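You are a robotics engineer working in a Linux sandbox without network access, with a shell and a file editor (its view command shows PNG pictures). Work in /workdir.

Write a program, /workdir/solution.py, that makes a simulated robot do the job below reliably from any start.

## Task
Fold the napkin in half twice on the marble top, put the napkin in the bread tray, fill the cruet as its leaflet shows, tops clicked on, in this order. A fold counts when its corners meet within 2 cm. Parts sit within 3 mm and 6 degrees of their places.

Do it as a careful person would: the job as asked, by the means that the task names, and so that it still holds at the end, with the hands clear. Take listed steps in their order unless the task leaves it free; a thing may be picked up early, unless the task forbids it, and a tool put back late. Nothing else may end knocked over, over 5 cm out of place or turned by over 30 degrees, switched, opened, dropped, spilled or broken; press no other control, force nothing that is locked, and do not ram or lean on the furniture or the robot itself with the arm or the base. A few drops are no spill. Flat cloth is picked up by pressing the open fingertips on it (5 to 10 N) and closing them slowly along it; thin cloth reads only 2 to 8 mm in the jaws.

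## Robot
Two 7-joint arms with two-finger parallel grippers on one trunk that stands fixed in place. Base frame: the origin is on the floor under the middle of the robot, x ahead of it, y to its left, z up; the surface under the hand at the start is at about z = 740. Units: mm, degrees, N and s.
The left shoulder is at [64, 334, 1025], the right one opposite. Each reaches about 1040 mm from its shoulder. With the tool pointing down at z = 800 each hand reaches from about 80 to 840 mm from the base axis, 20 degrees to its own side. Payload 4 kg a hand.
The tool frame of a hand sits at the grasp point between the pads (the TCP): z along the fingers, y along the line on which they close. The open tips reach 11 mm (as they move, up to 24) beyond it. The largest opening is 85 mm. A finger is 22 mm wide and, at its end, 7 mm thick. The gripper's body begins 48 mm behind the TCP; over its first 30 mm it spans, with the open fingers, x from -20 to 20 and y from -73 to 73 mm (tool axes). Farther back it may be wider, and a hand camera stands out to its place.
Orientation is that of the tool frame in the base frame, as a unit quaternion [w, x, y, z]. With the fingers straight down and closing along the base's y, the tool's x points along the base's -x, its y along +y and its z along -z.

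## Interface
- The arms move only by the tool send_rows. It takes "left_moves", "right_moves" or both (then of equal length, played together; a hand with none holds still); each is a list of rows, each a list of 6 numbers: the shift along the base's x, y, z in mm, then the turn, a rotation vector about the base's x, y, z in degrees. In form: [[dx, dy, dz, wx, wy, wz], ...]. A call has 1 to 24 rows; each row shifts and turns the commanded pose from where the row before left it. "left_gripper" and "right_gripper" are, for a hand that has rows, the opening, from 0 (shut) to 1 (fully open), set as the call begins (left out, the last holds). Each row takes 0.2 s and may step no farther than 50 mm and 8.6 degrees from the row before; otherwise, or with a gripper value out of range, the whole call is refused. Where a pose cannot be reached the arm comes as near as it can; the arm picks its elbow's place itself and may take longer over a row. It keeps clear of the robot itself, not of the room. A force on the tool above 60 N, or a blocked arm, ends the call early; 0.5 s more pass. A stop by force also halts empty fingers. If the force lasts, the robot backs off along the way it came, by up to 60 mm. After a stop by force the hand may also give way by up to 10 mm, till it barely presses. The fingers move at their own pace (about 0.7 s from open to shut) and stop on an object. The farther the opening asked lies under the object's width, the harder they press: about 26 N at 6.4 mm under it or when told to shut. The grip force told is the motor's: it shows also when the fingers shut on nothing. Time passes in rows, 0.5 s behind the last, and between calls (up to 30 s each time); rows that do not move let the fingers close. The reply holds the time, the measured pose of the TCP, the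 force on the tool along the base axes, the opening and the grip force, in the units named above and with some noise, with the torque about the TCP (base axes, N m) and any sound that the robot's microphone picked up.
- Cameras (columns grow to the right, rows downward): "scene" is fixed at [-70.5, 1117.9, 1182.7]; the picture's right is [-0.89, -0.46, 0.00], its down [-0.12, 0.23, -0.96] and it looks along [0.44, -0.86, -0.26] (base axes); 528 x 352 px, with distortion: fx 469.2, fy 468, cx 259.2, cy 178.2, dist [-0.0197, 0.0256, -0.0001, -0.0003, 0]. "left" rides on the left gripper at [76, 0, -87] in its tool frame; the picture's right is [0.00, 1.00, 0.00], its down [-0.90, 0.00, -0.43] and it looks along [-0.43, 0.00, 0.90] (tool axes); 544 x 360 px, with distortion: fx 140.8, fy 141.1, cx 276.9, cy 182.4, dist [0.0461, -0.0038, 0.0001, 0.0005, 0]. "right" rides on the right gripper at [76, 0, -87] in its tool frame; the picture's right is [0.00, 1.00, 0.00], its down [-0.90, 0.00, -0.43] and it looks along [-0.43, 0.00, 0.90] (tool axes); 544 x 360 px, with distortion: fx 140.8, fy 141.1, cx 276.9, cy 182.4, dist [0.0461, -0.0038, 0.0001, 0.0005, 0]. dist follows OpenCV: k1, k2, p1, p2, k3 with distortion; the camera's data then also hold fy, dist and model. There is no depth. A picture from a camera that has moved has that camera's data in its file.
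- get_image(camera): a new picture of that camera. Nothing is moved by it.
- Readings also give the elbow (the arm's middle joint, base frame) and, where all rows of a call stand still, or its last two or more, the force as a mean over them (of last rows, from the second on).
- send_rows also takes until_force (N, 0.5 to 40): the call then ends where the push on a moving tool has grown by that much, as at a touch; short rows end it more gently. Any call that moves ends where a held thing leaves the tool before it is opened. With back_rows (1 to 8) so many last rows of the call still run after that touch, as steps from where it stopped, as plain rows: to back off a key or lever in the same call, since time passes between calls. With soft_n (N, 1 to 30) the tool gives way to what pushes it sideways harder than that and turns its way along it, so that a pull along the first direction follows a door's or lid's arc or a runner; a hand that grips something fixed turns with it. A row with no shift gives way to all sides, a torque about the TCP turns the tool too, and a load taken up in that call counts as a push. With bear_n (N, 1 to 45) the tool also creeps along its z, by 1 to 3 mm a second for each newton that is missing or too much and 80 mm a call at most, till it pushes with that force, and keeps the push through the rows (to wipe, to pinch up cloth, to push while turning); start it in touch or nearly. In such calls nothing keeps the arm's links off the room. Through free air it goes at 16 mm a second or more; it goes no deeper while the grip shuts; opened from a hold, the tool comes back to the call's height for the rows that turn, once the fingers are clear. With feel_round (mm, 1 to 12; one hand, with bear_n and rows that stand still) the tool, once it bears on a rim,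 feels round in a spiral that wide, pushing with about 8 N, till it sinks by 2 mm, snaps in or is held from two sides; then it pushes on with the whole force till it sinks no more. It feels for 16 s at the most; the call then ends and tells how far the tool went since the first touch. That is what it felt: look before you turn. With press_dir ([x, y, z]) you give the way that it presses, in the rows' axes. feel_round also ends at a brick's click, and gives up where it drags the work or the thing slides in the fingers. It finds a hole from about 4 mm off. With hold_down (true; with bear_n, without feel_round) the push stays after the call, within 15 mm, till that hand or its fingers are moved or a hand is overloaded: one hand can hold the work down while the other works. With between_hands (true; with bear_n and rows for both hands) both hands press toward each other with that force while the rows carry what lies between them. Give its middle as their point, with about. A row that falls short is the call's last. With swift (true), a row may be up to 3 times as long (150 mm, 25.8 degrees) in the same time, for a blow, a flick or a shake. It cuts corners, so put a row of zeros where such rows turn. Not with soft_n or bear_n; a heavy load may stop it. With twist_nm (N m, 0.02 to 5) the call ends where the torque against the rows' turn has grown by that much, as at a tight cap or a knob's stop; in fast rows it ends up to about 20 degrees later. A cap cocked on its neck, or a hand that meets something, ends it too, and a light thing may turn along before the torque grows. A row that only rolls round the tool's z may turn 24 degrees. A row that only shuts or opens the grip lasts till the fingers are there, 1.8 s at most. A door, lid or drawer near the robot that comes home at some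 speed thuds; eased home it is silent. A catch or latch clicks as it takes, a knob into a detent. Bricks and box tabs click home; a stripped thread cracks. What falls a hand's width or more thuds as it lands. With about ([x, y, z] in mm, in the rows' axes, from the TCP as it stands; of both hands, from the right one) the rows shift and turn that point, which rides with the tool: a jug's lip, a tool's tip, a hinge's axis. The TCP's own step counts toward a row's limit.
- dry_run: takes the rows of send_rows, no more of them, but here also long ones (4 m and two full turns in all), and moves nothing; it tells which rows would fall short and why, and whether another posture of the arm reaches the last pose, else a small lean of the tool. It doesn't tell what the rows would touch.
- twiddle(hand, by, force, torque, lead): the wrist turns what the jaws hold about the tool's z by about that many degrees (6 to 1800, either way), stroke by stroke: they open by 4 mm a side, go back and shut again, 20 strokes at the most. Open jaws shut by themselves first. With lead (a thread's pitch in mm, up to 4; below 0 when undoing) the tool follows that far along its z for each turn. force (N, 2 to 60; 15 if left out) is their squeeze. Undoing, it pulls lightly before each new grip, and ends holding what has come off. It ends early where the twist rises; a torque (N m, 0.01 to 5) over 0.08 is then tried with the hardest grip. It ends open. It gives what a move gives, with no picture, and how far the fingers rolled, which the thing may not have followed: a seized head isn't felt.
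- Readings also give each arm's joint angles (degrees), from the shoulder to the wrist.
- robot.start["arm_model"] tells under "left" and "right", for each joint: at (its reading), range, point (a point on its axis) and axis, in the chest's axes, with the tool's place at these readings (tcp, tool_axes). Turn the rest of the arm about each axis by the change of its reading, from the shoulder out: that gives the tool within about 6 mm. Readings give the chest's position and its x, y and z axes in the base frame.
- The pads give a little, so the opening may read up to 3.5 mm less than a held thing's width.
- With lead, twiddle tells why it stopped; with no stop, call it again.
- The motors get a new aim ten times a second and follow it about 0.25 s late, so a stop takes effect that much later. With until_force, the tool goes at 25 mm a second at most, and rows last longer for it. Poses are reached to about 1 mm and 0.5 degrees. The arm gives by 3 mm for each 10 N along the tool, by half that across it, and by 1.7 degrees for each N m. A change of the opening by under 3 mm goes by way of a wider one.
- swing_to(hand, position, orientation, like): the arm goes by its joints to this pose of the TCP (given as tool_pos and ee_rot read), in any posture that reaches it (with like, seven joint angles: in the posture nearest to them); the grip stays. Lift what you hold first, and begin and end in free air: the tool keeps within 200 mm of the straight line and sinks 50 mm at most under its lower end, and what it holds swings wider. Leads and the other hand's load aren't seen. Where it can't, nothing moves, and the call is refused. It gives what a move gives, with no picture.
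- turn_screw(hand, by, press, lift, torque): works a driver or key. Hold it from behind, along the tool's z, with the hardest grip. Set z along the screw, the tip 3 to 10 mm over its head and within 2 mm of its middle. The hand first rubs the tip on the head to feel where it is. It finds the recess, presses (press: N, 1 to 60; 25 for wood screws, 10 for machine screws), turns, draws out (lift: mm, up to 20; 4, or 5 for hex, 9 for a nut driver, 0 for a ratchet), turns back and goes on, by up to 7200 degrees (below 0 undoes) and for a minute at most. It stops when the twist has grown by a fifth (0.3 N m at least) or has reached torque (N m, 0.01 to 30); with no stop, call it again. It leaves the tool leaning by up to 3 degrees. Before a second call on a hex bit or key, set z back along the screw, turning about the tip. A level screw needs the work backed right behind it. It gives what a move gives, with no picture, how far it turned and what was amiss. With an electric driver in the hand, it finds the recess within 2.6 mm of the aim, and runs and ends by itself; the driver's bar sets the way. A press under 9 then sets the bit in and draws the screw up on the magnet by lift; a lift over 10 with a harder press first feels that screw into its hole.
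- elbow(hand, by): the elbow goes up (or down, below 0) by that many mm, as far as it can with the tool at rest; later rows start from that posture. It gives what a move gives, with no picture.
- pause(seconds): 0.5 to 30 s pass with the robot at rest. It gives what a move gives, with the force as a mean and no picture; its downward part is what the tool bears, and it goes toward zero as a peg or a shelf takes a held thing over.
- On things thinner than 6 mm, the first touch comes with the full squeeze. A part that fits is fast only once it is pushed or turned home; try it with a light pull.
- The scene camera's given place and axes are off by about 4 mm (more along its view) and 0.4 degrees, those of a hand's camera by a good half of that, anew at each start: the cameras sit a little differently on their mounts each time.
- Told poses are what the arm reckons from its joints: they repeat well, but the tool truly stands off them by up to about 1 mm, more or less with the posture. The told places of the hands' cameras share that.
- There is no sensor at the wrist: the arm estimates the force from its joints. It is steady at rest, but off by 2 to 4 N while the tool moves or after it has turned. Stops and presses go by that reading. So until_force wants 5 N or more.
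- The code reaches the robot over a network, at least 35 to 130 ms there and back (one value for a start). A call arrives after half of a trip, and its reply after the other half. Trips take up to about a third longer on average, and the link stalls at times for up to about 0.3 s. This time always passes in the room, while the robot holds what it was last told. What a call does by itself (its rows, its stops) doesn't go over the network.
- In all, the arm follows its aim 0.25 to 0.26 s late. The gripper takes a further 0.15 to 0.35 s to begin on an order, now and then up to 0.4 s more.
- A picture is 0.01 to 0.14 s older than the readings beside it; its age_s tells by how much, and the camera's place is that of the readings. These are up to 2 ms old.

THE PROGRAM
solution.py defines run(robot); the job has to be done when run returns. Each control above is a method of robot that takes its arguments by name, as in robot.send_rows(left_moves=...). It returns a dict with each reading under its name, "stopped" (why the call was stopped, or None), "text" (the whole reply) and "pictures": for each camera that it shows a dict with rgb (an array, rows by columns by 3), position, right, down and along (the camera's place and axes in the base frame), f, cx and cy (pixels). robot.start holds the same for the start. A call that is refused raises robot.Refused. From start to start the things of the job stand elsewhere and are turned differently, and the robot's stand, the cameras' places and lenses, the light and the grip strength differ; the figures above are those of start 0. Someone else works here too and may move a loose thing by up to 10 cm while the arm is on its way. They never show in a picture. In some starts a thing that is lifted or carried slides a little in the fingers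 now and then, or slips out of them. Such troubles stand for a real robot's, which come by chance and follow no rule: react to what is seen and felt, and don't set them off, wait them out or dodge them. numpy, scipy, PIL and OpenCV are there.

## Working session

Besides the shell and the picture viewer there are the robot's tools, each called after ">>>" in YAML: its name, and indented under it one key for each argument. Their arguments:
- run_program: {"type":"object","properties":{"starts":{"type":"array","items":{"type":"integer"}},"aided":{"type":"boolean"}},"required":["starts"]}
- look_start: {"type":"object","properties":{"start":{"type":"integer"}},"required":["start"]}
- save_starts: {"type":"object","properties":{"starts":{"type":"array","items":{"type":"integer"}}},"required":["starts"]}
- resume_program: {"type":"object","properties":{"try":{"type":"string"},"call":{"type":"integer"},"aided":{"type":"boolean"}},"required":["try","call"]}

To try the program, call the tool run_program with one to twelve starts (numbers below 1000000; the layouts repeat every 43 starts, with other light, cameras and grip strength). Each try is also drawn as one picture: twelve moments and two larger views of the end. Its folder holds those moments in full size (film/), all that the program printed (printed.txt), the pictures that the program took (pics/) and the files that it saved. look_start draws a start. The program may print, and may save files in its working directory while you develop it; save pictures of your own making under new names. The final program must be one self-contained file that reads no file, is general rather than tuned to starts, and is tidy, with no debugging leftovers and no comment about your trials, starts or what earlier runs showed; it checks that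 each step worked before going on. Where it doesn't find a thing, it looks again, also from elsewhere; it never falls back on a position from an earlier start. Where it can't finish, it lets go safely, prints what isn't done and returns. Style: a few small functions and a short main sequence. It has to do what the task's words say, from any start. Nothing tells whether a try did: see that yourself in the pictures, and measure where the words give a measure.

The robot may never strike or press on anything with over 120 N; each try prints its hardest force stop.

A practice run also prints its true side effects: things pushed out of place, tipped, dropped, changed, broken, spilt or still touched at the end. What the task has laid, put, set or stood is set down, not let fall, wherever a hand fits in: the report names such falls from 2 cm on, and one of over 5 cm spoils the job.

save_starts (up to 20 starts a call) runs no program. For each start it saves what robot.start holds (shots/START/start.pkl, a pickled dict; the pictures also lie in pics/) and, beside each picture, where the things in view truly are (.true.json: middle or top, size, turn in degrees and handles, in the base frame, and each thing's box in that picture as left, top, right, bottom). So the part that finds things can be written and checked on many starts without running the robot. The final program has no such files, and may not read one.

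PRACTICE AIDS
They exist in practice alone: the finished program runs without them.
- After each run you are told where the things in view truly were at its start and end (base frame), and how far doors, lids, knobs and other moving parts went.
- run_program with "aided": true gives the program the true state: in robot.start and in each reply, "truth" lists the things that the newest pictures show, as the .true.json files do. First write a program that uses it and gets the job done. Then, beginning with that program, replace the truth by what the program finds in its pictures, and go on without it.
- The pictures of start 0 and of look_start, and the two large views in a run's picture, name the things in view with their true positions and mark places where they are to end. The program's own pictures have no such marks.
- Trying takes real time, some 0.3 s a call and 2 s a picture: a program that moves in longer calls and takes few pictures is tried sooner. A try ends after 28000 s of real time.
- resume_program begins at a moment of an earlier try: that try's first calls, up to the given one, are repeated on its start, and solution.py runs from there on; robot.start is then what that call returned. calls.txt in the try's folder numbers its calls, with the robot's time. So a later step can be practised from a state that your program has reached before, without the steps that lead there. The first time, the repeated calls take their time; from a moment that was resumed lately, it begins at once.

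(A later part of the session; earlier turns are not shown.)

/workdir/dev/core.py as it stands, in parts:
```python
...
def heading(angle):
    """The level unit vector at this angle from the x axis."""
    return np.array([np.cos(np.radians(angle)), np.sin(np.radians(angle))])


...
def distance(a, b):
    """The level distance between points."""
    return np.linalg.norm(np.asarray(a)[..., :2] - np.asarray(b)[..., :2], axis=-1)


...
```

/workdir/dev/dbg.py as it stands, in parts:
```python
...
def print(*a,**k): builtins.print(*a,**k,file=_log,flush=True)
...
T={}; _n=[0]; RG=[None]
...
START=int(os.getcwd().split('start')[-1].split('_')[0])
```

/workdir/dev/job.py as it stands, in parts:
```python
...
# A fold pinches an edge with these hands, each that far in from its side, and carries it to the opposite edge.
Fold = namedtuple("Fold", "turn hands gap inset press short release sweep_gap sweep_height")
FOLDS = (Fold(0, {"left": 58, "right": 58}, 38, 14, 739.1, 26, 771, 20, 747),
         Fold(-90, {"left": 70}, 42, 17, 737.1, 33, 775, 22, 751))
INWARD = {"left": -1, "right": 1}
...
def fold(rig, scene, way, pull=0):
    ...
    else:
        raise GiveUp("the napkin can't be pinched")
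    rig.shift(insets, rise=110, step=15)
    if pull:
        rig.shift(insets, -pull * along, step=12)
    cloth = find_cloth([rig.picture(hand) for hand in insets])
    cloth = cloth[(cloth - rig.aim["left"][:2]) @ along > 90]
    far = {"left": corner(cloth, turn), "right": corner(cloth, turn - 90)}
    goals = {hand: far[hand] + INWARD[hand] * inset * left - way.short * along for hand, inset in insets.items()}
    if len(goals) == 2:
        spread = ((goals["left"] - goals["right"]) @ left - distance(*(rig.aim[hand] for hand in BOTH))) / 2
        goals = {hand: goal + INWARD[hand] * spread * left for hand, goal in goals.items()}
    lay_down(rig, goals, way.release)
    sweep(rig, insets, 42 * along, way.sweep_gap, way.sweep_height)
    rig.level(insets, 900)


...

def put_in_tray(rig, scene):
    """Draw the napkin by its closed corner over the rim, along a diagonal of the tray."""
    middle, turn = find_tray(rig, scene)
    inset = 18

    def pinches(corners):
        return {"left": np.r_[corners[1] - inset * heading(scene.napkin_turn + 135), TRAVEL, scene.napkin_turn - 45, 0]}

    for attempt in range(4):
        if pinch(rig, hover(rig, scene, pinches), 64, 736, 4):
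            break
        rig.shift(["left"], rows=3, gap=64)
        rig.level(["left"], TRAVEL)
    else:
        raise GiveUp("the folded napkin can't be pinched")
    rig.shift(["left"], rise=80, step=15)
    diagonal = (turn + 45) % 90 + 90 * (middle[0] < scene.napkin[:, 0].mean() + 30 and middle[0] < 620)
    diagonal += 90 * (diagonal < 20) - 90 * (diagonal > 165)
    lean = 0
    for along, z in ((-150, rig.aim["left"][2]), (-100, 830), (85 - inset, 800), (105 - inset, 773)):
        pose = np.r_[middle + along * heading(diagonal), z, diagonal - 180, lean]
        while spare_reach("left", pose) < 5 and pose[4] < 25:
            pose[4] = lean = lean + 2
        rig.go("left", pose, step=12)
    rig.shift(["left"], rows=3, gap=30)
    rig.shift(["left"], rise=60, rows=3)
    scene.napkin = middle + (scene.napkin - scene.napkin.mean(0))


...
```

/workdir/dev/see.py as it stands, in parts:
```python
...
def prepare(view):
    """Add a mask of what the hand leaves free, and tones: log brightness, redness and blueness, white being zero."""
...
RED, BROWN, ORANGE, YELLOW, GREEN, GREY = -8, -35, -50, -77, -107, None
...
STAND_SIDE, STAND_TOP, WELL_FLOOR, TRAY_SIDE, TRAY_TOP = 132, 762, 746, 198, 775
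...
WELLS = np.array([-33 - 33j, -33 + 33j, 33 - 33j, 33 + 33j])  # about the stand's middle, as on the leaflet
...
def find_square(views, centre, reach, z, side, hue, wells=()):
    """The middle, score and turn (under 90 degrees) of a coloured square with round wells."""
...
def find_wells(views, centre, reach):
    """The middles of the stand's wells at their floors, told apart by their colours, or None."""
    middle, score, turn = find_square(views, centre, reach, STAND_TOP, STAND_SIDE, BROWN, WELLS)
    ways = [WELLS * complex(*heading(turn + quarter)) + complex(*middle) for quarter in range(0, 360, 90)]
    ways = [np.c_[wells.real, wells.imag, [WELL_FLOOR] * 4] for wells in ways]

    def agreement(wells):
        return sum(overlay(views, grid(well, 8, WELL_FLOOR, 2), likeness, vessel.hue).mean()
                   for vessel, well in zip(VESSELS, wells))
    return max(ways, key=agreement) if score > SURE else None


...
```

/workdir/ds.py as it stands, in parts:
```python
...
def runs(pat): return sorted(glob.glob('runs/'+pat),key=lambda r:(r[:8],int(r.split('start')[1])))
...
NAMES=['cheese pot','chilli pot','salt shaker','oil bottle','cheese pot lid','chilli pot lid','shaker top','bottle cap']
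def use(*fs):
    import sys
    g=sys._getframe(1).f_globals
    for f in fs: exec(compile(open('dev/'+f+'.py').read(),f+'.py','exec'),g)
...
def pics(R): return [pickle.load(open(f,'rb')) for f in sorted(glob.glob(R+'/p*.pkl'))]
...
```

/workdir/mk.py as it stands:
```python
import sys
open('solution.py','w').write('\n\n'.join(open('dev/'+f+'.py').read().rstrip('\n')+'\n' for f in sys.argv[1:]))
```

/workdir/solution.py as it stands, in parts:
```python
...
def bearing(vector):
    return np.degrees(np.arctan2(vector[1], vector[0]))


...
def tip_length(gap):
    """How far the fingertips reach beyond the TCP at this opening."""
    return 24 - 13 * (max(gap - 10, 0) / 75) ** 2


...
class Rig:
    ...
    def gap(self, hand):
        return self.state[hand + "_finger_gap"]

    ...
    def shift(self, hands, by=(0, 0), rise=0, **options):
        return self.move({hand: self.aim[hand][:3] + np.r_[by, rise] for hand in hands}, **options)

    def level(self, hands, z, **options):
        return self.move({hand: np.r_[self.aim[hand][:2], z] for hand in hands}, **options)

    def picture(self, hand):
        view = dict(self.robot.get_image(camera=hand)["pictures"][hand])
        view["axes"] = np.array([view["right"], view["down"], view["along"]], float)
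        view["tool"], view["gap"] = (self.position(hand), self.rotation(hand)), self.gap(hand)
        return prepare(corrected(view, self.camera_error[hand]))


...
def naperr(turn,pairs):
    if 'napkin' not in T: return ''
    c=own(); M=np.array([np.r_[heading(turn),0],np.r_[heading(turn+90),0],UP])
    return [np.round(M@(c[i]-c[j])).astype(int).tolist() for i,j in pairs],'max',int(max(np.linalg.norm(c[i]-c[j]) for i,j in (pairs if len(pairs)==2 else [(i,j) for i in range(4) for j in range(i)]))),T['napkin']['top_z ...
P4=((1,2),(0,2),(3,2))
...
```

```bash
cd /workdir && sed -i 's/return max(ways, key=agreement) if score > SURE else None/return max(ways, key=agreement) if score > SURE \/ 3 else None/' dev/see.py && cat > te.py <<'E'
from ds import *
use('see','job')
for R in runs('024_*'):
    ks=[int(l.split()[1][1:]) for l in open(R+'/log.txt') if ' survey ' in l]; L=pics(R)
    for k in ks[1:3]:
        V=[prepare(l[0]) for l in L[k-6:k]]; T=L[k-1][1]; M=T['marble top']['top']; f,w=M[0]-350,M[1]-485; S=T['cruet stand']
        W=find_wells(V,(f+280,w+230),(170,200)); Wt=WELLS*complex(*heading(S['yaw']+90))+complex(*S['centre'][:2])
        _b=best_cell
        best_cell=lambda P,s:_b(P,s*(distance(P,S['centre'])>25))
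        fa=find_square(V,(f+280,w+230),(170,200),STAND_TOP,STAND_SIDE,BROWN,WELLS)[1]; best_cell=_b
        print(R[5:],k,'false %.2f'%fa,None if W is None else abs(W@[1,1j,0]-Wt),sum(T[n]['foot_top_z'][0]>742 for n in NAMES))
E
time python3 te.py
```

```text
024_start2 38 false 0.07 [1. 1. 1. 1.] 6
024_start2 44 false 0.06 [1. 1. 1. 1.] 6
024_start7 38 false 0.04 [1.4 1.4 1.4 1.4] 6
024_start7 44 false 0.05 [1.4 1.4 1.4 1.4] 6
024_start9 18 false 0.10 [3.  2.6 2.1 1.5] 0
024_start9 24 false 0.10 [3.  2.6 2.1 1.5] 0
024_start12 39 false 0.06 [2. 2. 2. 2.] 6
024_start12 47 false 0.04 [2. 2. 2. 2.] 6
024_start38 44 false 0.04 [1.4 1.4 1.4 1.4] 7
real	0m19.098s
user	0m18.695s
sys	0m0.224s
```

```bash
cd /workdir && sed -i 's/if score > SURE \/ 3 else None/if score > SURE \/ 2 else None/' dev/see.py && python3 - <<'E'
s=open('dev/job.py').read()
s=s.replace('''"turn hands gap inset press short release sweep_gap sweep_height")
FOLDS = (Fold(0, {"left": 58, "right": 58}, 38, 14, 739.1, 26, 771, 20, 747),
         Fold(-90, {"left": 70}, 42, 17, 737.1, 33, 775, 22, 751))''','''"turn hands gap inset press short aside release sweep_gap sweep_height")
FOLDS = (Fold(0, {"left": 58, "right": 58}, 38, 14, 739.1, 26, 0, 771, 20, 747),
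         Fold(-90, {"left": 70}, 42, 17, 737.1, 33, 5, 775, 22, 751))''')
s=s.replace('''far[hand] + INWARD[hand] * inset * left - way.short * along for hand, inset in insets.items()}''','''far[hand] + (INWARD[hand] * inset + way.aside) * left - way.short * along
             for hand, inset in insets.items()}''')
s=s.replace('''    for along, z in ((-150, rig.aim["left"][2]), (-100, 830), (85 - inset, 800), (105 - inset, 773)):''','''    for along, z in PATH:''')
s=s.replace('''def put_in_tray''','''PATH = ((-150, 860), (-100, 830), (62, 800), (82, 773))


def put_in_tray''')
open('dev/job.py','w').write(s)
E
cat > dev/x2.py <<'E'
# variants
VAR={s:(i%3,i//3%2) for i,s in enumerate([2,7,9,12,5,8,10,11,15,19,21,25])}
VF,VT=VAR.get(START,(0,0)); print('VARIANT',VF,VT)
if VT==1: PATH=((-150,920),(-70,920),(62,800),(82,773))
_sweep=sweep
def sweep(rig,hands,way,gap,height):
    if len(hands)==2 or VF==0: return _sweep(rig,hands,way,gap,height)
    along=way/42; left=np.array([-along[1],along[0]])
    if VF==1:
        _sweep(rig,hands,way,gap,height); rig.picture('left'); print('   before iron',*naperr(bearing(left),P4))
        rig.shift(hands,-36*along-12*left,rows=3); rig.level(hands,748.5+tip_length(gap),rows=3); rig.shift(hands,100*left,rows=14); rig.shift(hands,rise=30,rows=3)
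    if VF==2:
        rig.level(hands,745+24,rows=2)
        for g in (12,24,36,48): rig.level(hands,745+tip_length(g),rows=2,gap=g)
        print('   spread',rig.state['left_contact_force'],rig.gap('left'))
        rig.shift(hands,rise=20,rows=2); rig.picture('left'); print('   after spread',*naperr(bearing(left),P4))
        _sweep(rig,hands,way,gap,height)
E
python3 mk.py core see job dbg x2 && python3 -c "import ast;ast.parse(open('solution.py').read())"
```

```text
(no output)
```

>>> run_program:
  starts: [2,7,9,12,5,8,10,11,15,19,21,25]
  aided: true

```text
start 2: the program ran to its end; ended at 578 s after 322 calls; force stops 0; side effects: none; picture: runs/025_start2/film.png
truly, at the start (base frame, mm): napkin middle [652.0, -69.0, 741.0], its own corners [[482.0, 47.0, 741.0], [528.0, -233.0, 741.0], [823.0, -193.0, 741.0], [774.0, 101.0, 741.0]], 100% lying open; marble top top [743.0, -115.0, 740.0], turned -90.0 degrees; tray top [719.0, 214.0, 745.0], turned -76.0 degrees; cruet stand middle [753.0, -374.0, 751.0], turned -7.0 degrees; oil bottle middle [487.0, -493.0, 791.0], turned 44.0 degrees; salt shaker middle [494.0, -254.0, 775.0], turned -24.0 degrees; chilli pot middle [813.0, -511.0, 767.0], turned 133.0 degrees; cheese pot middle [559.0, -525.0, 767.0], turned 16.0 degrees; bottle cap middle [607.0, -344.0, 748.0], turned 93.0 degrees; shaker top middle [474.0, -354.0, 749.0], turned -12.0 degrees; chilli pot lid middle [612.0, -429.0, 747.0], turned 15.0 degrees; cheese pot lid middle [600.0, -276.0, 747.0], turned -97.0 degrees; bread tray middle [719.0, 214.0, 757.0], turned -76.0 degrees; label middle [688.0, 448.0, 816.0], turned -90.0 degrees
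truly, at the end (base frame, mm): napkin middle [720.0, 219.0, 751.0], its own corners [[663.0, 136.0, 748.0], [662.0, 136.0, 747.0], [663.0, 133.0, 746.0], [669.0, 140.0, 750.0]], 23% lying open; marble top top [743.0, -115.0, 740.0], turned -90.0 degrees; tray top [719.0, 214.0, 745.0], turned -76.0 degrees; cruet stand middle [754.0, -373.0, 751.0], turned -7.0 degrees; oil bottle middle [726.0, -337.0, 797.0], turned 75.0 degrees; salt shaker middle [792.0, -345.0, 781.0], turned -12.0 degrees; chilli pot middle [719.0, -401.0, 773.0], turned -155.0 degrees; cheese pot middle [784.0, -410.0, 773.0], turned 40.0 degrees; bottle cap middle [726.0, -337.0, 845.0], turned 115.0 degrees; shaker top middle [792.0, -345.0, 817.0], turned -3.0 degrees; chilli pot lid middle [719.0, -401.0, 799.0], turned 27.0 degrees; cheese pot lid middle [784.0, -410.0, 799.0], turned -115.0 degrees; label middle [688.0, 448.0, 816.0], turned -90.0 degrees; mailer right inner wall middle [555.0, 524.0, 741.0], turned to 0.0 degrees (shut 90.0, open 0.0); bread tray middle [719.0, 214.0, 757.0], turned -76.0 degrees; mailer right front ear middle [467.0, 599.0, 741.0], turned to -0.0 degrees (shut 90.0, open 0.0)
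truly, parts that move: mailer right inner wall turns from 90 (shut) to 0 (open) degrees: 0 at the start, 0 to 0 on the way, 0 at the end; mailer right wall top turns from 90 (shut) to 0 (open) degrees: 0 at the start, 0 to 0 on the way, 0 at the end; mailer right front ear turns from 90 (shut) to 0 (open) degrees: -0 at the start, -0 to -0 on the way, -0 at the end

start 7: the program ran to its end; ended at 508 s after 302 calls; force stops 0; side effects: none; picture: runs/025_start7/film.png
truly, at the start (base frame, mm): napkin middle [508.0, -53.0, 741.0], its own corners [[350.0, 79.0, 741.0], [369.0, -204.0, 741.0], [667.0, -191.0, 741.0], [645.0, 104.0, 741.0]], 99% lying open; marble top top [593.0, -115.0, 740.0], turned -90.0 degrees; tray top [506.0, 230.0, 745.0], turned -119.0 degrees; cruet stand middle [559.0, -343.0, 751.0], turned -94.0 degrees; oil bottle middle [457.0, -517.0, 791.0], turned 46.0 degrees; salt shaker middle [420.0, -353.0, 775.0], turned -30.0 degrees; chilli pot middle [323.0, -352.0, 767.0], turned -125.0 degrees; cheese pot middle [593.0, -490.0, 767.0], turned -147.0 degrees; bottle cap middle [352.0, -414.0, 748.0], turned 175.0 degrees; shaker top middle [315.0, -238.0, 749.0], turned 22.0 degrees; chilli pot lid middle [363.0, -487.0, 747.0], turned -3.0 degrees; cheese pot lid middle [413.0, -426.0, 747.0], turned -86.0 degrees; bread tray middle [506.0, 230.0, 757.0], turned -119.0 degrees; cruet leaflet middle [807.0, -314.0, 873.0], turned -91.0 degrees
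truly, at the end (base frame, mm): napkin middle [508.0, 225.0, 750.0], its own corners [[517.0, 125.0, 752.0], [505.0, 126.0, 749.0], [504.0, 123.0, 749.0], [543.0, 134.0, 755.0]], 26% lying open; marble top top [593.0, -115.0, 740.0], turned -90.0 degrees; tray top [506.0, 230.0, 745.0], turned -119.0 degrees; cruet stand middle [559.0, -345.0, 751.0], turned -95.0 degrees; oil bottle middle [594.0, -313.0, 797.0], turned 39.0 degrees; salt shaker middle [589.0, -379.0, 781.0], turned -60.0 degrees; chilli pot middle [529.0, -308.0, 773.0], turned -94.0 degrees; cheese pot middle [523.0, -374.0, 773.0], turned -145.0 degrees; bottle cap middle [594.0, -313.0, 845.0], turned -167.0 degrees; shaker top middle [589.0, -379.0, 817.0], turned -60.0 degrees; chilli pot lid middle [529.0, -308.0, 799.0], turned 21.0 degrees; cheese pot lid middle [523.0, -374.0, 799.0], turned -77.0 degrees; label middle [538.0, 448.0, 816.0], turned -90.0 degrees; bread tray middle [506.0, 230.0, 757.0], turned -119.0 degrees; label feeder middle [591.0, 448.0, 777.0], turned -90.0 degrees; mailer right inner wall middle [406.0, 524.0, 741.0], turned to 0.0 degrees (shut 90.0, open 0.0)
truly, parts that move: mailer right inner wall turns from 90 (shut) to 0 (open) degrees: 0 at the start, 0 to 0 on the way, 0 at the end

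start 9: the program ran to its end; ended at 802 s after 444 calls; force stops 0; side effects: none; picture: runs/025_start9/film.png
truly, at the start (base frame, mm): napkin middle [631.0, -32.0, 741.0], its own corners [[476.0, 102.0, 741.0], [489.0, -180.0, 741.0], [787.0, -175.0, 741.0], [772.0, 123.0, 741.0]], 100% lying open; marble top top [693.0, -65.0, 740.0], turned -90.0 degrees; tray top [629.0, 274.0, 745.0], turned -69.0 degrees; cruet stand middle [702.0, -422.0, 751.0], turned 91.0 degrees; oil bottle middle [407.0, -145.0, 791.0], turned -72.0 degrees; salt shaker middle [484.0, -372.0, 775.0], turned 116.0 degrees; chilli pot middle [621.0, -254.0, 767.0], turned 156.0 degrees; cheese pot middle [440.0, -474.0, 767.0], turned -8.0 degrees; bottle cap middle [554.0, -227.0, 748.0], turned 93.0 degrees; shaker top middle [441.0, -301.0, 749.0], turned 59.0 degrees; chilli pot lid middle [499.0, -228.0, 747.0], turned -102.0 degrees; cheese pot lid middle [515.0, -458.0, 747.0], turned 81.0 degrees
truly, at the end (base frame, mm): napkin middle [626.0, 277.0, 753.0], its own corners [[581.0, 190.0, 747.0], [570.0, 197.0, 746.0], [573.0, 188.0, 746.0], [594.0, 195.0, 748.0]], 24% lying open; marble top top [693.0, -65.0, 740.0], turned -90.0 degrees; tray top [629.0, 274.0, 745.0], turned -69.0 degrees; cruet stand middle [701.0, -420.0, 751.0], turned 92.0 degrees; oil bottle middle [669.0, -454.0, 797.0], turned -63.0 degrees; salt shaker middle [667.0, -389.0, 781.0], turned 91.0 degrees; chilli pot middle [734.0, -452.0, 773.0], turned 156.0 degrees; cheese pot middle [733.0, -385.0, 773.0], turned 42.0 degrees; bottle cap middle [669.0, -454.0, 845.0], turned 115.0 degrees; shaker top middle [667.0, -389.0, 817.0], turned 74.0 degrees; chilli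 pot lid middle [734.0, -452.0, 799.0], turned -100.0 degrees; cheese pot lid middle [733.0, -385.0, 799.0], turned 98.0 degrees; bread tray middle [629.0, 274.0, 757.0], turned -69.0 degrees; label middle [638.0, 498.0, 816.0], turned -90.0 degrees; mailer right inner wall middle [505.0, 574.0, 741.0], turned to 0.0 degrees (shut 90.0, open 0.0); label feeder middle [691.0, 498.0, 777.0], turned -90.0 degrees
truly, parts that move: mailer right inner wall turns from 90 (shut) to 0 (open) degrees: 0 at the start, 0 to 0 on the way, 0 at the end

start 12: the program ran to its end; ended at 138 s after 86 calls; force stops 0; side effects: none; picture: runs/025_start12/film.png
truly, at the start (base frame, mm): napkin middle [584.0, 28.0, 741.0], its own corners [[422.0, 154.0, 741.0], [450.0, -128.0, 741.0], [747.0, -106.0, 741.0], [717.0, 190.0, 741.0]], 100% lying open; marble top top [643.0, -15.0, 740.0], turned -90.0 degrees; tray top [472.0, 288.0, 745.0], turned -91.0 degrees; cruet stand middle [663.0, -267.0, 751.0], turned -14.0 degrees; oil bottle middle [393.0, -352.0, 791.0], turned -79.0 degrees; salt shaker middle [521.0, -200.0, 775.0], turned -160.0 degrees; chilli pot middle [535.0, -280.0, 767.0], turned 5.0 degrees; cheese pot middle [639.0, -399.0, 767.0], turned -161.0 degrees; bottle cap middle [574.0, -426.0, 748.0], turned -95.0 degrees; shaker top middle [517.0, -370.0, 749.0], turned 91.0 degrees; chilli pot lid middle [395.0, -216.0, 747.0], turned 146.0 degrees; cheese pot lid middle [439.0, -438.0, 747.0], turned -14.0 degrees; bread tray middle [472.0, 288.0, 757.0], turned -91.0 degrees
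truly, at the end (base frame, mm): napkin middle [577.0, 28.0, 741.0], its own corners [[631.0, 182.0, 742.0], [663.0, -111.0, 745.0], [665.0, -112.0, 741.0], [629.0, 184.0, 741.0]], 51% lying open; marble top top [643.0, -15.0, 740.0], turned -90.0 degrees; tray top [472.0, 289.0, 745.0], turned -91.0 degrees; cruet stand middle [663.0, -267.0, 751.0], turned -14.0 degrees; oil bottle middle [393.0, -352.0, 791.0], turned -79.0 degrees; salt shaker middle [521.0, -200.0, 775.0], turned -160.0 degrees; chilli pot middle [535.0, -280.0, 767.0], turned 5.0 degrees; cheese pot middle [639.0, -399.0, 767.0], turned -161.0 degrees; bottle cap middle [574.0, -426.0, 748.0], turned -95.0 degrees; shaker top middle [517.0, -370.0, 749.0], turned 91.0 degrees; chilli pot lid middle [395.0, -216.0, 747.0], turned 146.0 degrees; cheese pot lid middle [439.0, -438.0, 747.0], turned -14.0 degrees; bread tray middle [472.0, 289.0, 757.0], turned -91.0 degrees; label middle [588.0, 548.0, 816.0], turned -90.0 degrees; label feeder middle [641.0, 548.0, 777.0], turned -90.0 degrees
truly, parts that move: mailer right inner wall turns from 90 (shut) to 0 (open) degrees: 0 at the start, 0 to 0 on the way, 0 at the end

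start 5: the program ran to its end; ended at 132 s after 86 calls; force stops 0; side effects: none; picture: runs/025_start5/film.png
truly, at the start (base frame, mm): napkin middle [500.0, -19.0, 741.0], its own corners [[346.0, 117.0, 741.0], [356.0, -166.0, 741.0], [654.0, -163.0, 741.0], [643.0, 134.0, 741.0]], 99% lying open; marble top top [593.0, -65.0, 740.0], turned -90.0 degrees; tray top [393.0, 248.0, 745.0], turned -95.0 degrees; cruet stand middle [580.0, -349.0, 751.0], turned -90.0 degrees; oil bottle middle [404.0, -270.0, 791.0], turned -148.0 degrees; salt shaker middle [407.0, -354.0, 775.0], turned 120.0 degrees; chilli pot middle [469.0, -273.0, 767.0], turned 86.0 degrees; cheese pot middle [611.0, -467.0, 767.0], turned -151.0 degrees; bottle cap middle [573.0, -245.0, 748.0], turned 176.0 degrees; shaker top middle [425.0, -474.0, 749.0], turned -131.0 degrees; chilli pot lid middle [332.0, -511.0, 747.0], turned 65.0 degrees; cheese pot lid middle [298.0, -430.0, 747.0], turned 11.0 degrees; bread tray middle [393.0, 248.0, 757.0], turned -95.0 degrees
truly, at the end (base frame, mm): napkin middle [492.0, -18.0, 741.0], its own corners [[554.0, 132.0, 741.0], [569.0, -159.0, 742.0], [570.0, -164.0, 741.0], [553.0, 134.0, 741.0]], 51% lying open; marble top top [593.0, -65.0, 740.0], turned -90.0 degrees; tray top [389.0, 253.0, 745.0], turned -93.0 degrees; cruet stand middle [580.0, -349.0, 751.0], turned -90.0 degrees; oil bottle middle [404.0, -270.0, 791.0], turned -148.0 degrees; salt shaker middle [407.0, -354.0, 775.0], turned 120.0 degrees; chilli pot middle [469.0, -273.0, 767.0], turned 86.0 degrees; cheese pot middle [611.0, -467.0, 767.0], turned -151.0 degrees; bottle cap middle [573.0, -245.0, 748.0], turned 176.0 degrees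; shaker top middle [425.0, -474.0, 749.0], turned -131.0 degrees; chilli pot lid middle [332.0, -511.0, 747.0], turned 65.0 degrees; cheese pot lid middle [298.0, -430.0, 747.0], turned 11.0 degrees; bread tray middle [389.0, 253.0, 757.0], turned -93.0 degrees; cruet leaflet middle [798.0, -232.0, 873.0], turned -84.0 degrees; label middle [538.0, 498.0, 816.0], turned -90.0 degrees; label feeder middle [591.0, 498.0, 777.0], turned -90.0 degrees
truly, parts that move: mailer right inner wall turns from 90 (shut) to 0 (open) degrees: 0 at the start, 0 to 0 on the way, 0 at the end

start 8: the program ran to its end; ended at 385 s after 270 calls; force stops 0; side effects: none; picture: runs/025_start8/film.png
truly, at the start (base frame, mm): napkin middle [675.0, -24.0, 741.0], its own corners [[504.0, 90.0, 741.0], [553.0, -189.0, 741.0], [847.0, -146.0, 741.0], [795.0, 147.0, 741.0]], 100% lying open; marble top top [743.0, -65.0, 740.0], turned -90.0 degrees; tray top [561.0, 279.0, 745.0], turned -83.0 degrees; cruet stand middle [740.0, -348.0, 751.0], turned -96.0 degrees; oil bottle middle [629.0, -300.0, 791.0], turned -177.0 degrees; salt shaker middle [535.0, -279.0, 775.0], turned 16.0 degrees; chilli pot middle [458.0, -504.0, 767.0], turned 64.0 degrees; cheese pot middle [593.0, -365.0, 767.0], turned 114.0 degrees; bottle cap middle [528.0, -446.0, 748.0], turned 57.0 degrees; shaker top middle [485.0, -373.0, 749.0], turned -124.0 degrees; chilli pot lid middle [438.0, -292.0, 747.0], turned 13.0 degrees; cheese pot lid middle [757.0, -214.0, 747.0], turned 158.0 degrees; bread tray middle [561.0, 279.0, 757.0], turned -83.0 degrees
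truly, at the end (base frame, mm): napkin middle [558.0, 275.0, 755.0], its own corners [[616.0, 195.0, 747.0], [613.0, 193.0, 747.0], [622.0, 195.0, 746.0], [633.0, 225.0, 749.0]], 24% lying open; marble top top [743.0, -65.0, 740.0], turned -90.0 degrees; tray top [561.0, 279.0, 745.0], turned -83.0 degrees; cruet stand middle [739.0, -348.0, 751.0], turned -96.0 degrees; oil bottle middle [629.0, -300.0, 791.0], turned -177.0 degrees; salt shaker middle [535.0, -279.0, 775.0], turned 16.0 degrees; chilli pot middle [458.0, -504.0, 767.0], turned 64.0 degrees; cheese pot middle [703.0, -378.0, 773.0], turned 84.0 degrees; bottle cap middle [528.0, -446.0, 748.0], turned 57.0 degrees; shaker top middle [485.0, -373.0, 749.0], turned -124.0 degrees; chilli pot lid middle [438.0, -292.0, 747.0], turned 13.0 degrees; cheese pot lid middle [757.0, -214.0, 747.0], turned 158.0 degrees; bread tray middle [561.0, 279.0, 757.0], turned -83.0 degrees; label middle [688.0, 498.0, 816.0], turned -90.0 degrees; mailer right inner wall middle [555.0, 574.0, 741.0], turned to 0.0 degrees (shut 90.0, open 0.0); mailer right wall top middle [555.0, 607.0, 741.0], turned to 0.0 degrees (shut 90.0, open 0.0)
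truly, parts that move: mailer right inner wall turns from 90 (shut) to 0 (open) degrees: 0 at the start, 0 to 0 on the way, 0 at the end; mailer right wall top turns from 90 (shut) to 0 (open) degrees: 0 at the start, 0 to 0 on the way, 0 at the end

start 10: the program ran to its end; ended at 520 s after 352 calls; force stops 3, the hardest at 91 N; side effects: none; picture: runs/025_start10/film.png
truly, at the start (base frame, mm): napkin middle [515.0, -89.0, 741.0], its own corners [[355.0, 40.0, 741.0], [377.0, -241.0, 741.0], [675.0, -227.0, 741.0], [651.0, 70.0, 741.0]], 99% lying open; marble top top [593.0, -115.0, 740.0], turned -90.0 degrees; tray top [483.0, 247.0, 745.0], turned -98.0 degrees; cruet stand middle [599.0, -355.0, 751.0], turned 164.0 degrees; oil bottle middle [558.0, -490.0, 791.0], turned 64.0 degrees; salt shaker middle [442.0, -397.0, 775.0], turned -146.0 degrees; chilli pot middle [412.0, -271.0, 767.0], turned 20.0 degrees; cheese pot middle [365.0, -356.0, 767.0], turned -97.0 degrees; bottle cap middle [329.0, -271.0, 748.0], turned 165.0 degrees; shaker top middle [364.0, -470.0, 749.0], turned -58.0 degrees; chilli pot lid middle [296.0, -545.0, 747.0], turned 134.0 degrees; cheese pot lid middle [462.0, -534.0, 747.0], turned 67.0 degrees; bread tray middle [483.0, 247.0, 757.0], turned -98.0 degrees
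truly, at the end (base frame, mm): napkin middle [478.0, 249.0, 753.0], its own corners [[519.0, 163.0, 748.0], [521.0, 157.0, 747.0], [526.0, 155.0, 746.0], [526.0, 175.0, 749.0]], 24% lying open; marble top top [593.0, -115.0, 740.0], turned -90.0 degrees; tray top [483.0, 247.0, 745.0], turned -98.0 degrees; cruet stand middle [599.0, -355.0, 751.0], turned 164.0 degrees; oil bottle middle [621.0, -396.0, 797.0], turned 65.0 degrees; salt shaker middle [558.0, -377.0, 781.0], turned -126.0 degrees; chilli pot middle [640.0, -331.0, 773.0], turned 28.0 degrees; cheese pot middle [577.0, -313.0, 773.0], turned -85.0 degrees; bottle cap middle [329.0, -271.0, 748.0], turned 165.0 degrees; shaker top middle [364.0, -470.0, 749.0], turned -58.0 degrees; chilli pot lid middle [296.0, -545.0, 747.0], turned 134.0 degrees; cheese pot lid middle [577.0, -313.0, 799.0], turned 7.0 degrees; label middle [538.0, 448.0, 816.0], turned -90.0 degrees; bread tray middle [483.0, 247.0, 757.0], turned -98.0 degrees; label feeder middle [591.0, 448.0, 777.0], turned -90.0 degrees; mailer right inner wall middle [405.0, 524.0, 741.0], turned to 0.0 degrees (shut 90.0, open 0.0)
truly, parts that move: mailer right inner wall turns from 90 (shut) to 0 (open) degrees: 0 at the start, 0 to 0 on the way, 0 at the end

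start 11: the program ran to its end; ended at 512 s after 287 calls; force stops 1, the hardest at 60 N; side effects: none; picture: runs/025_start11/film.png
truly, at the start (base frame, mm): napkin middle [590.0, 31.0, 741.0], its own corners [[420.0, 146.0, 741.0], [468.0, -133.0, 741.0], [762.0, -90.0, 741.0], [714.0, 194.0, 745.0]], 99% lying open; marble top top [643.0, -15.0, 740.0], turned -90.0 degrees; tray top [675.0, 303.0, 745.0], turned -101.0 degrees; cruet stand middle [631.0, -387.0, 751.0], turned -13.0 degrees; oil bottle middle [690.0, -260.0, 791.0], turned -57.0 degrees; salt shaker middle [422.0, -225.0, 775.0], turned 70.0 degrees; chilli pot middle [650.0, -178.0, 767.0], turned 164.0 degrees; cheese pot middle [430.0, -368.0, 767.0], turned -114.0 degrees; bottle cap middle [344.0, -261.0, 748.0], turned 121.0 degrees; shaker top middle [455.0, -304.0, 749.0], turned 90.0 degrees; chilli pot lid middle [368.0, -448.0, 747.0], turned 22.0 degrees; cheese pot lid middle [561.0, -230.0, 747.0], turned 157.0 degrees; bread tray middle [675.0, 303.0, 757.0], turned -101.0 degrees
truly, at the end (base frame, mm): napkin middle [646.0, 244.0, 749.0], its own corners [[667.0, 141.0, 742.0], [606.0, 242.0, 742.0], [660.0, 107.0, 741.0], [732.0, 329.0, 755.0]], 28% lying open; marble top top [643.0, -15.0, 740.0], turned -90.0 degrees; tray top [835.0, 270.0, 746.0], turned 118.0 degrees; cruet stand middle [630.0, -387.0, 751.0], turned -13.0 degrees; oil bottle middle [605.0, -348.0, 797.0], turned -65.0 degrees; salt shaker middle [671.0, -362.0, 781.0], turned 95.0 degrees; chilli pot middle [590.0, -411.0, 773.0], turned 109.0 degrees; cheese pot middle [654.0, -425.0, 773.0], turned -44.0 degrees; bottle cap middle [605.0, -348.0, 846.0], turned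 115.0 degrees; shaker top middle [671.0, -362.0, 817.0], turned 93.0 degrees; chilli pot lid middle [590.0, -411.0, 799.0], turned 13.0 degrees; cheese pot lid middle [654.0, -425.0, 799.0], turned -153.0 degrees; label middle [588.0, 548.0, 816.0], turned -90.0 degrees; label feeder middle [641.0, 548.0, 777.0], turned -90.0 degrees; mailer right inner wall middle [456.0, 624.0, 741.0], turned to 0.0 degrees (shut 90.0, open 0.0); cruet leaflet middle [859.0, -200.0, 873.0], turned -91.0 degrees
truly, parts that move: mailer right inner wall turns from 90 (shut) to 0 (open) degrees: 0 at the start, 0 to 0 on the way, 0 at the end

start 15: the program ran to its end; ended at 693 s after 402 calls; force stops 0; side effects: none; picture: runs/025_start15/film.png
truly, at the start (base frame, mm): napkin middle [690.0, 1.0, 741.0], its own corners [[515.0, 109.0, 741.0], [574.0, -167.0, 740.0], [867.0, -114.0, 741.0], [804.0, 177.0, 741.0]], 100% lying open; marble top top [742.0, -15.0, 740.0], turned -90.0 degrees; tray top [767.0, 311.0, 745.0], turned -80.0 degrees; cruet stand middle [754.0, -256.0, 751.0], turned -79.0 degrees; oil bottle middle [527.0, -356.0, 791.0], turned -154.0 degrees; salt shaker middle [561.0, -178.0, 775.0], turned -76.0 degrees; chilli pot middle [450.0, -399.0, 767.0], turned 175.0 degrees; cheese pot middle [623.0, -327.0, 767.0], turned 153.0 degrees; bottle cap middle [494.0, -280.0, 748.0], turned 78.0 degrees; shaker top middle [558.0, -247.0, 749.0], turned -76.0 degrees; chilli pot lid middle [611.0, -424.0, 747.0], turned -40.0 degrees; cheese pot lid middle [522.0, -437.0, 747.0], turned 82.0 degrees
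truly, at the end (base frame, mm): napkin middle [775.0, 309.0, 750.0], its own corners [[715.0, 226.0, 748.0], [718.0, 230.0, 747.0], [715.0, 228.0, 746.0], [723.0, 226.0, 749.0]], 24% lying open; marble top top [742.0, -15.0, 740.0], turned -90.0 degrees; tray top [767.0, 311.0, 745.0], turned -80.0 degrees; cruet stand middle [756.0, -257.0, 751.0], turned -78.0 degrees; oil bottle middle [783.0, -218.0, 797.0], turned 154.0 degrees; salt shaker middle [796.0, -283.0, 781.0], turned -99.0 degrees; chilli pot middle [719.0, -232.0, 773.0], turned -174.0 degrees; cheese pot middle [730.0, -295.0, 773.0], turned 166.0 degrees; bottle cap middle [783.0, -218.0, 845.0], turned 58.0 degrees; shaker top middle [796.0, -283.0, 817.0], turned -67.0 degrees; chilli pot lid middle [719.0, -232.0, 799.0], turned -72.0 degrees; cheese pot lid middle [730.0, -295.0, 799.0], turned -138.0 degrees; label middle [688.0, 548.0, 816.0], turned -90.0 degrees; bread tray middle [767.0, 311.0, 757.0], turned -80.0 degrees; mailer right inner wall middle [556.0, 624.0, 741.0], turned to 0.0 degrees (shut 90.0, open 0.0); label feeder middle [741.0, 548.0, 777.0], turned -90.0 degrees
truly, parts that move: mailer right inner wall turns from 90 (shut) to 0 (open) degrees: 0 at the start, 0 to 0 on the way, 0 at the end; mailer right lid wing turns from 90 (shut) to 0 (open) degrees: 0 at the start, 0 to 0 on the way, 0 at the end

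start 19: the program ran to its end; ended at 422 s after 280 calls; force stops 0; side effects: none; picture: runs/025_start19/film.png
truly, at the start (base frame, mm): napkin middle [685.0, -31.0, 741.0], its own corners [[532.0, 107.0, 741.0], [543.0, -179.0, 741.0], [837.0, -174.0, 749.0], [825.0, 123.0, 741.0]], 99% lying open; marble top top [743.0, -15.0, 740.0], turned -90.0 degrees; tray top [593.0, 285.0, 745.0], turned -82.0 degrees; cruet stand middle [698.0, -315.0, 751.0], turned -179.0 degrees; oil bottle middle [514.0, -180.0, 791.0], turned -134.0 degrees; salt shaker middle [529.0, -431.0, 775.0], turned 159.0 degrees; chilli pot middle [654.0, -465.0, 767.0], turned -50.0 degrees; cheese pot middle [455.0, -426.0, 767.0], turned 34.0 degrees; bottle cap middle [801.0, -179.0, 748.0], turned -2.0 degrees; shaker top middle [473.0, -279.0, 749.0], turned -24.0 degrees; chilli pot lid middle [546.0, -283.0, 747.0], turned -88.0 degrees; cheese pot lid middle [541.0, -346.0, 747.0], turned 169.0 degrees; bread tray middle [593.0, 285.0, 757.0], turned -82.0 degrees
truly, at the end (base frame, mm): napkin middle [591.0, 287.0, 753.0], its own corners [[664.0, 223.0, 747.0], [662.0, 218.0, 746.0], [678.0, 228.0, 746.0], [665.0, 232.0, 748.0]], 24% lying open; marble top top [743.0, -15.0, 740.0], turned -90.0 degrees; tray top [593.0, 285.0, 745.0], turned -82.0 degrees; cruet stand middle [698.0, -315.0, 751.0], turned -179.0 degrees; oil bottle middle [471.0, -356.0, 791.0], turned -86.0 degrees; salt shaker middle [529.0, -431.0, 775.0], turned 159.0 degrees; chilli pot middle [654.0, -465.0, 767.0], turned -50.0 degrees; cheese pot middle [455.0, -426.0, 767.0], turned 34.0 degrees; bottle cap middle [801.0, -179.0, 748.0], turned -2.0 degrees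; shaker top middle [473.0, -279.0, 749.0], turned -24.0 degrees; chilli pot lid middle [546.0, -283.0, 747.0], turned -88.0 degrees; cheese pot lid middle [541.0, -346.0, 747.0], turned 169.0 degrees; bread tray middle [593.0, 285.0, 757.0], turned -82.0 degrees; label middle [688.0, 548.0, 816.0], turned -90.0 degrees; mailer right inner wall middle [555.0, 624.0, 741.0], turned to 0.0 degrees (shut 90.0, open 0.0); label feeder middle [741.0, 548.0, 777.0], turned -90.0 degrees
truly, parts that move: mailer right inner wall turns from 90 (shut) to 0 (open) degrees: 0 at the start, 0 to 0 on the way, 0 at the end

start 21: the program ran to its end; ended at 493 s after 281 calls; force stops 0; side effects: none; picture: runs/025_start21/film.png
truly, at the start (base frame, mm): napkin middle [442.0, 42.0, 741.0], its own corners [[279.0, 167.0, 741.0], [309.0, -115.0, 741.0], [606.0, -91.0, 741.0], [573.0, 205.0, 741.0]], 100% lying open; marble top top [543.0, -15.0, 740.0], turned -90.0 degrees; tray top [590.0, 336.0, 745.0], turned -77.0 degrees; cruet stand middle [547.0, -408.0, 751.0], turned 92.0 degrees; oil bottle middle [375.0, -407.0, 791.0], turned -45.0 degrees; salt shaker middle [578.0, -269.0, 775.0], turned -115.0 degrees; chilli pot middle [569.0, -187.0, 767.0], turned -90.0 degrees; cheese pot middle [388.0, -285.0, 767.0], turned -170.0 degrees; bottle cap middle [469.0, -183.0, 748.0], turned 119.0 degrees; shaker top middle [290.0, -145.0, 749.0], turned 34.0 degrees; chilli pot lid middle [322.0, -243.0, 747.0], turned 89.0 degrees; cheese pot lid middle [514.0, -246.0, 747.0], turned -180.0 degrees; cruet leaflet middle [754.0, -205.0, 873.0], turned -93.0 degrees; bread tray middle [590.0, 336.0, 757.0], turned -77.0 degrees
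truly, at the end (base frame, mm): napkin middle [592.0, 337.0, 751.0], its own corners [[538.0, 252.0, 748.0], [539.0, 252.0, 747.0], [540.0, 247.0, 746.0], [544.0, 258.0, 749.0]], 24% lying open; marble top top [543.0, -15.0, 740.0], turned -90.0 degrees; tray top [590.0, 336.0, 745.0], turned -77.0 degrees; cruet stand middle [547.0, -408.0, 751.0], turned 92.0 degrees; oil bottle middle [515.0, -443.0, 797.0], turned 14.0 degrees; salt shaker middle [513.0, -376.0, 781.0], turned -136.0 degrees; chilli pot middle [582.0, -439.0, 773.0], turned -49.0 degrees; cheese pot middle [580.0, -372.0, 773.0], turned -162.0 degrees; bottle cap middle [515.0, -443.0, 845.0], turned 179.0 degrees; shaker top middle [513.0, -376.0, 817.0], turned 56.0 degrees; chilli pot lid middle [582.0, -439.0, 799.0], turned 111.0 degrees; cheese pot lid middle [580.0, -372.0, 799.0], turned -168.0 degrees; bread tray middle [590.0, 336.0, 757.0], turned -77.0 degrees; label middle [488.0, 548.0, 816.0], turned -90.0 degrees; label feeder middle [541.0, 548.0, 777.0], turned -90.0 degrees; cruet leaflet middle [754.0, -205.0, 873.0], turned -93.0 degrees

start 25: the program ran to its end; ended at 138 s after 86 calls; force stops 0; side effects: none; picture: runs/025_start25/film.png
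truly, at the start (base frame, mm): napkin middle [526.0, 34.0, 741.0], its own corners [[363.0, 159.0, 741.0], [393.0, -123.0, 741.0], [690.0, -99.0, 741.0], [657.0, 197.0, 741.0]], 100% lying open; marble top top [593.0, -15.0, 740.0], turned -90.0 degrees; tray top [432.0, 290.0, 745.0], turned -95.0 degrees; cruet stand middle [563.0, -304.0, 751.0], turned -172.0 degrees; oil bottle middle [312.0, -350.0, 791.0], turned 135.0 degrees; salt shaker middle [441.0, -273.0, 775.0], turned 31.0 degrees; chilli pot middle [447.0, -193.0, 767.0], turned 170.0 degrees; cheese pot middle [438.0, -390.0, 767.0], turned -135.0 degrees; bottle cap middle [288.0, -442.0, 748.0], turned -141.0 degrees; shaker top middle [566.0, -185.0, 749.0], turned 160.0 degrees; chilli pot lid middle [313.0, -104.0, 747.0], turned 7.0 degrees; cheese pot lid middle [361.0, -428.0, 747.0], turned 77.0 degrees; bread tray middle [432.0, 290.0, 757.0], turned -95.0 degrees
truly, at the end (base frame, mm): napkin middle [519.0, 23.0, 742.0], its own corners [[573.0, 174.0, 741.0], [603.0, -115.0, 747.0], [604.0, -116.0, 741.0], [570.0, 174.0, 741.0]], 50% lying open; marble top top [593.0, -15.0, 740.0], turned -90.0 degrees; tray top [437.0, 270.0, 745.0], turned -95.0 degrees; cruet stand middle [563.0, -304.0, 751.0], turned -172.0 degrees; oil bottle middle [312.0, -350.0, 791.0], turned 135.0 degrees; salt shaker middle [441.0, -273.0, 775.0], turned 31.0 degrees; chilli pot middle [447.0, -193.0, 767.0], turned 170.0 degrees; cheese pot middle [438.0, -390.0, 767.0], turned -135.0 degrees; bottle cap middle [288.0, -442.0, 748.0], turned -141.0 degrees; shaker top middle [566.0, -185.0, 749.0], turned 160.0 degrees; chilli pot lid middle [313.0, -104.0, 747.0], turned 7.0 degrees; cheese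 pot lid middle [361.0, -428.0, 747.0], turned 77.0 degrees; bread tray middle [437.0, 270.0, 757.0], turned -95.0 degrees; cruet leaflet middle [826.0, -167.0, 873.0], turned -89.0 degrees; label feeder middle [591.0, 548.0, 777.0], turned -90.0 degrees
truly, parts that move: mailer right inner wall turns from 90 (shut) to 0 (open) degrees: 0 at the start, 0 to 0 on the way, 0 at the end
```

```bash
cd /workdir; for s in 2 7 9 12 5 8 10 11 15 19 21 25; do echo "== $s $(grep VARIANT runs/025_start$s/log.txt) $(cat runs/025_start$s/printed.txt | tail -1)"; grep -E "FOLD|pinch|iron|spread|TRAY|STOP" runs/025_start$s/log.txt | cut -c1-170 | head -12; done
```

```text
== 2 VARIANT 0 0 
142 p26 pinch True [2.0, 2.0]
157 p28 FOLD pull 110 [[7, -3, 2], [0, 1, 4]] max 7 755.0 0.51
181 p31 pinch True [5.2]
194 p32 FOLD pull 0 [[0, 2, 1], [4, 0, 3], [2, 4, 8]] max 9 757.0 0.27
225 p36 pinch True [3.6]
240 p36 TRAY [-121.    0.] [[-3, 0, 1], [-3, 1, 2], [-5, 8, 4]] max 10 778.0 0.23 off [1. 5.]
== 7 VARIANT 1 0 
 86 p16 pinch True [2.0, 2.0]
 99 p18 FOLD pull 0 [[2, -3, 0], [-3, 0, 3]] max 4 751.0 0.52
120 p20 pinch True [3.5]
   before iron [[-2, 1, 1], [1, 4, 5], [1, 9, 11]] max 14 757.0 0.27
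140 p22 FOLD pull 0 [[-2, 1, 1], [12, 5, 6], [26, 24, 6]] max 36 758.0 0.29
173 p26 pinch True [3.3]
187 p26 TRAY [-73.   0.] [[-1, 3, 0], [11, 8, 3], [29, 28, 6]] max 40 773.0 0.26 off [ 2. -5.]
  #STOP 329.2 in row 8 (right hand): the arm was blocked (upper arm on something outside); the commanded pose is now the measured one [519.8, -450.4, 937.0]
  #STOP 338.6 in row 3 (right hand): the arm was blocked (forearm on something outside); the commanded pose is now the measured one [461.0, -520.6, 811.8]
== 9 VARIANT 2 0 
 94 p17 pinch True [2.1, 2.5]
110 p19 FOLD pull 50 [[-1, -1, 1], [-1, 4, 3]] max 5 751.0 0.51
135 p22 pinch True [3.6]
   spread [0.2, 0.4, -0.2] 48.1
   after spread [[-1, 3, 1], [3, 6, 11], [-48, 98, 2]] max 109 765.0 0.27
158 p24 FOLD pull 0 [[-1, 3, 1], [2, 4, 3], [-59, 90, 2]] max 107 763.0 0.27
189 p28 pinch True [2.9]
203 p28 TRAY [-113.    0.] [[-9, 1, 0], [1, 8, 1], [1, 22, 2]] max 24 778.0 0.24 off [-3.  3.]
== 12 VARIANT 0 1 
 85 p16 pinch True [2.0, 2.0]
100 p18 FOLD pull 0 [[2, -2, 1], [-2, 1, 4]] max 4 752.0 0.51
111 p20 pinch False [41.6]
120 p21 pinch False [41.6]
127 p22 pinch False [41.6]
135 p23 pinch False [42.0]
Not done: the napkin can't be pinched
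== 5 VARIANT 1 1 
 84 p16 pinch True [2.1, 2.1]
 97 p18 FOLD pull 0 [[1, -2, 0], [-1, 5, 1]] max 5 753.0 0.51
108 p20 pinch False [42.3]
115 p21 pinch False [42.3]
122 p22 pinch False [42.3]
129 p23 pinch False [42.1]
Not done: the napkin can't be pinched
== 8 VARIANT 2 1 
 86 p17 pinch True [2.0, 2.0]
102 p19 FOLD pull 110 [[3, -4, 0], [-1, 0, 3]] max 5 751.0 0.51
130 p22 pinch True [3.5]
   spread [1.0, -1.7, 1.1] 48.5
   after spread [[-2, 2, 1], [7, -3, 0], [8, 13, 13]] max 20 772.0 0.27
150 p24 FOLD pull 0 [[-2, 1, 1], [7, -3, 1], [13, 10, 5]] max 17 759.0 0.28
176 p28 pinch True [2.8]
194 p28 TRAY [-37.   0.] [[-9, -1, 1], [-6, 1, 1], [15, 28, 3]] max 37 782.0 0.24 off [-3. -4.]
== 10 VARIANT 0 0 
 83 p16 pinch True [2.0, 2.0]
 97 p18 FOLD pull 0 [[0, -2, 3], [-2, 2, 6]] max 6 753.0 0.51
119 p20 pinch True [5.3]
132 p21 FOLD pull 0 [[-1, 3, 1], [3, 3, 5], [4, 8, 9]] max 12 758.0 0.27
162 p25 pinch True [4.5]
177 p25 TRAY [-53.   0.] [[-5, 1, 1], [-8, 7, 2], [-3, 20, 3]] max 20 779.0 0.24 off [-5.  2.]
  #STOP 382.0 in row 3 (right hand): the force on the tool passed its limit at 69 N (the readings are from after the stop); the commande [296.9, -533.1, 903.8]
  #STOP 407.0 in row 3 (right hand): the force on the tool passed its limit at 91 N (the readings are from after the stop); the commande [295.1, -532.0, 902.6]
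  #STOP 431.6 in row 3 (right hand): the force on the tool passed its limit at 88 N (the readings are from after the stop); the commande [300.4, -534.7, 905.9]
== 11 VARIANT 1 0 
 90 p16 pinch True [2.1, 2.1]
105 p18 FOLD pull 0 [[-86, 41, -4], [-123, 62, 4]] max 137 758.0 0.58
127 p20 pinch True [1.5]
   before iron [[-102, 106, 2], [-68, 43, 0], [9, 283, 4]] max 283 781.0 0.33
147 p22 FOLD pull 0 [[-102, 104, 2], [-1, 38, 1], [8, 282, 4]] max 282 779.0 0.32
  #STOP 163.4 in row 3 (left hand): the force on the tool passed its limit at 60 N (the readings are from after the stop); the commanded [450.8, -300.3, 1000.0]
178 p28 pinch True [6.8]
193 p28 TRAY [-153.    0.] [[-112, -93, 1], [-34, -4, 1], [-233, 0, 14]] max 233 779.0 0.28 off [-189.  -26.]
== 15 VARIANT 2 0 
139 p26 pinch True [2.4, 2.4]
155 p28 FOLD pull 110 [[4, -3, 0], [1, 2, 3]] max 4 754.0 0.51
175 p31 pinch True [3.6]
   spread [-0.6, -0.1, 0.3] 47.6
   after spread [[-1, 2, 1], [1, -1, 2], [4, 5, 8]] max 10 759.0 0.27
196 p33 FOLD pull 0 [[-1, 2, 1], [1, -1, 2], [5, 4, 3]] max 7 756.0 0.27
223 p37 pinch True [2.4]
239 p37 TRAY [-125.   14.] [[-1, 3, 1], [2, 0, 2], [3, 8, 3]] max 8 774.0 0.24 off [ 8. -2.]
== 19 VARIANT 0 1 
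146 p26 pinch True [2.2, 2.2]
163 p28 FOLD pull 110 [[1, -1, 0], [-2, 1, 4]] max 4 754.0 0.51
191 p31 pinch True [3.6]
204 p32 FOLD pull 0 [[-2, 1, 1], [2, -2, 4], [5, 6, 3]] max 8 758.0 0.27
235 p36 pinch True [3.2]
253 p36 TRAY [-37.   0.] [[-17, -8, 0], [-15, -3, 1], [-12, 6, 2]] max 18 778.0 0.24 off [-2.  2.]
== 21 VARIANT 1 1 
 88 p16 pinch True [2.4, 2.4]
102 p18 FOLD pull 0 [[2, -3, 0], [-1, 0, 2]] max 3 752.0 0.51
123 p20 pinch True [3.2]
   before iron [[-2, 0, 1], [-2, -9, 3], [-3, -2, 5]] max 9 759.0 0.26
143 p22 FOLD pull 0 [[-2, 0, 1], [-1, -9, 3], [1, -1, 5]] max 9 758.0 0.26
173 p26 pinch True [4.4]
188 p26 TRAY [-121.    0.] [[-5, 0, 1], [-5, -1, 2], [-10, 7, 3]] max 12 775.0 0.24 off [2. 1.]
== 25 VARIANT 2 1 
 87 p16 pinch True [2.4, 2.0]
101 p18 FOLD pull 0 [[3, -2, 0], [-1, 1, 7]] max 7 754.0 0.51
113 p20 pinch False [42.9]
121 p21 pinch False [43.1]
128 p22 pinch False [42.9]
135 p23 pinch False [42.9]
Not done: the napkin can't be pinched
```

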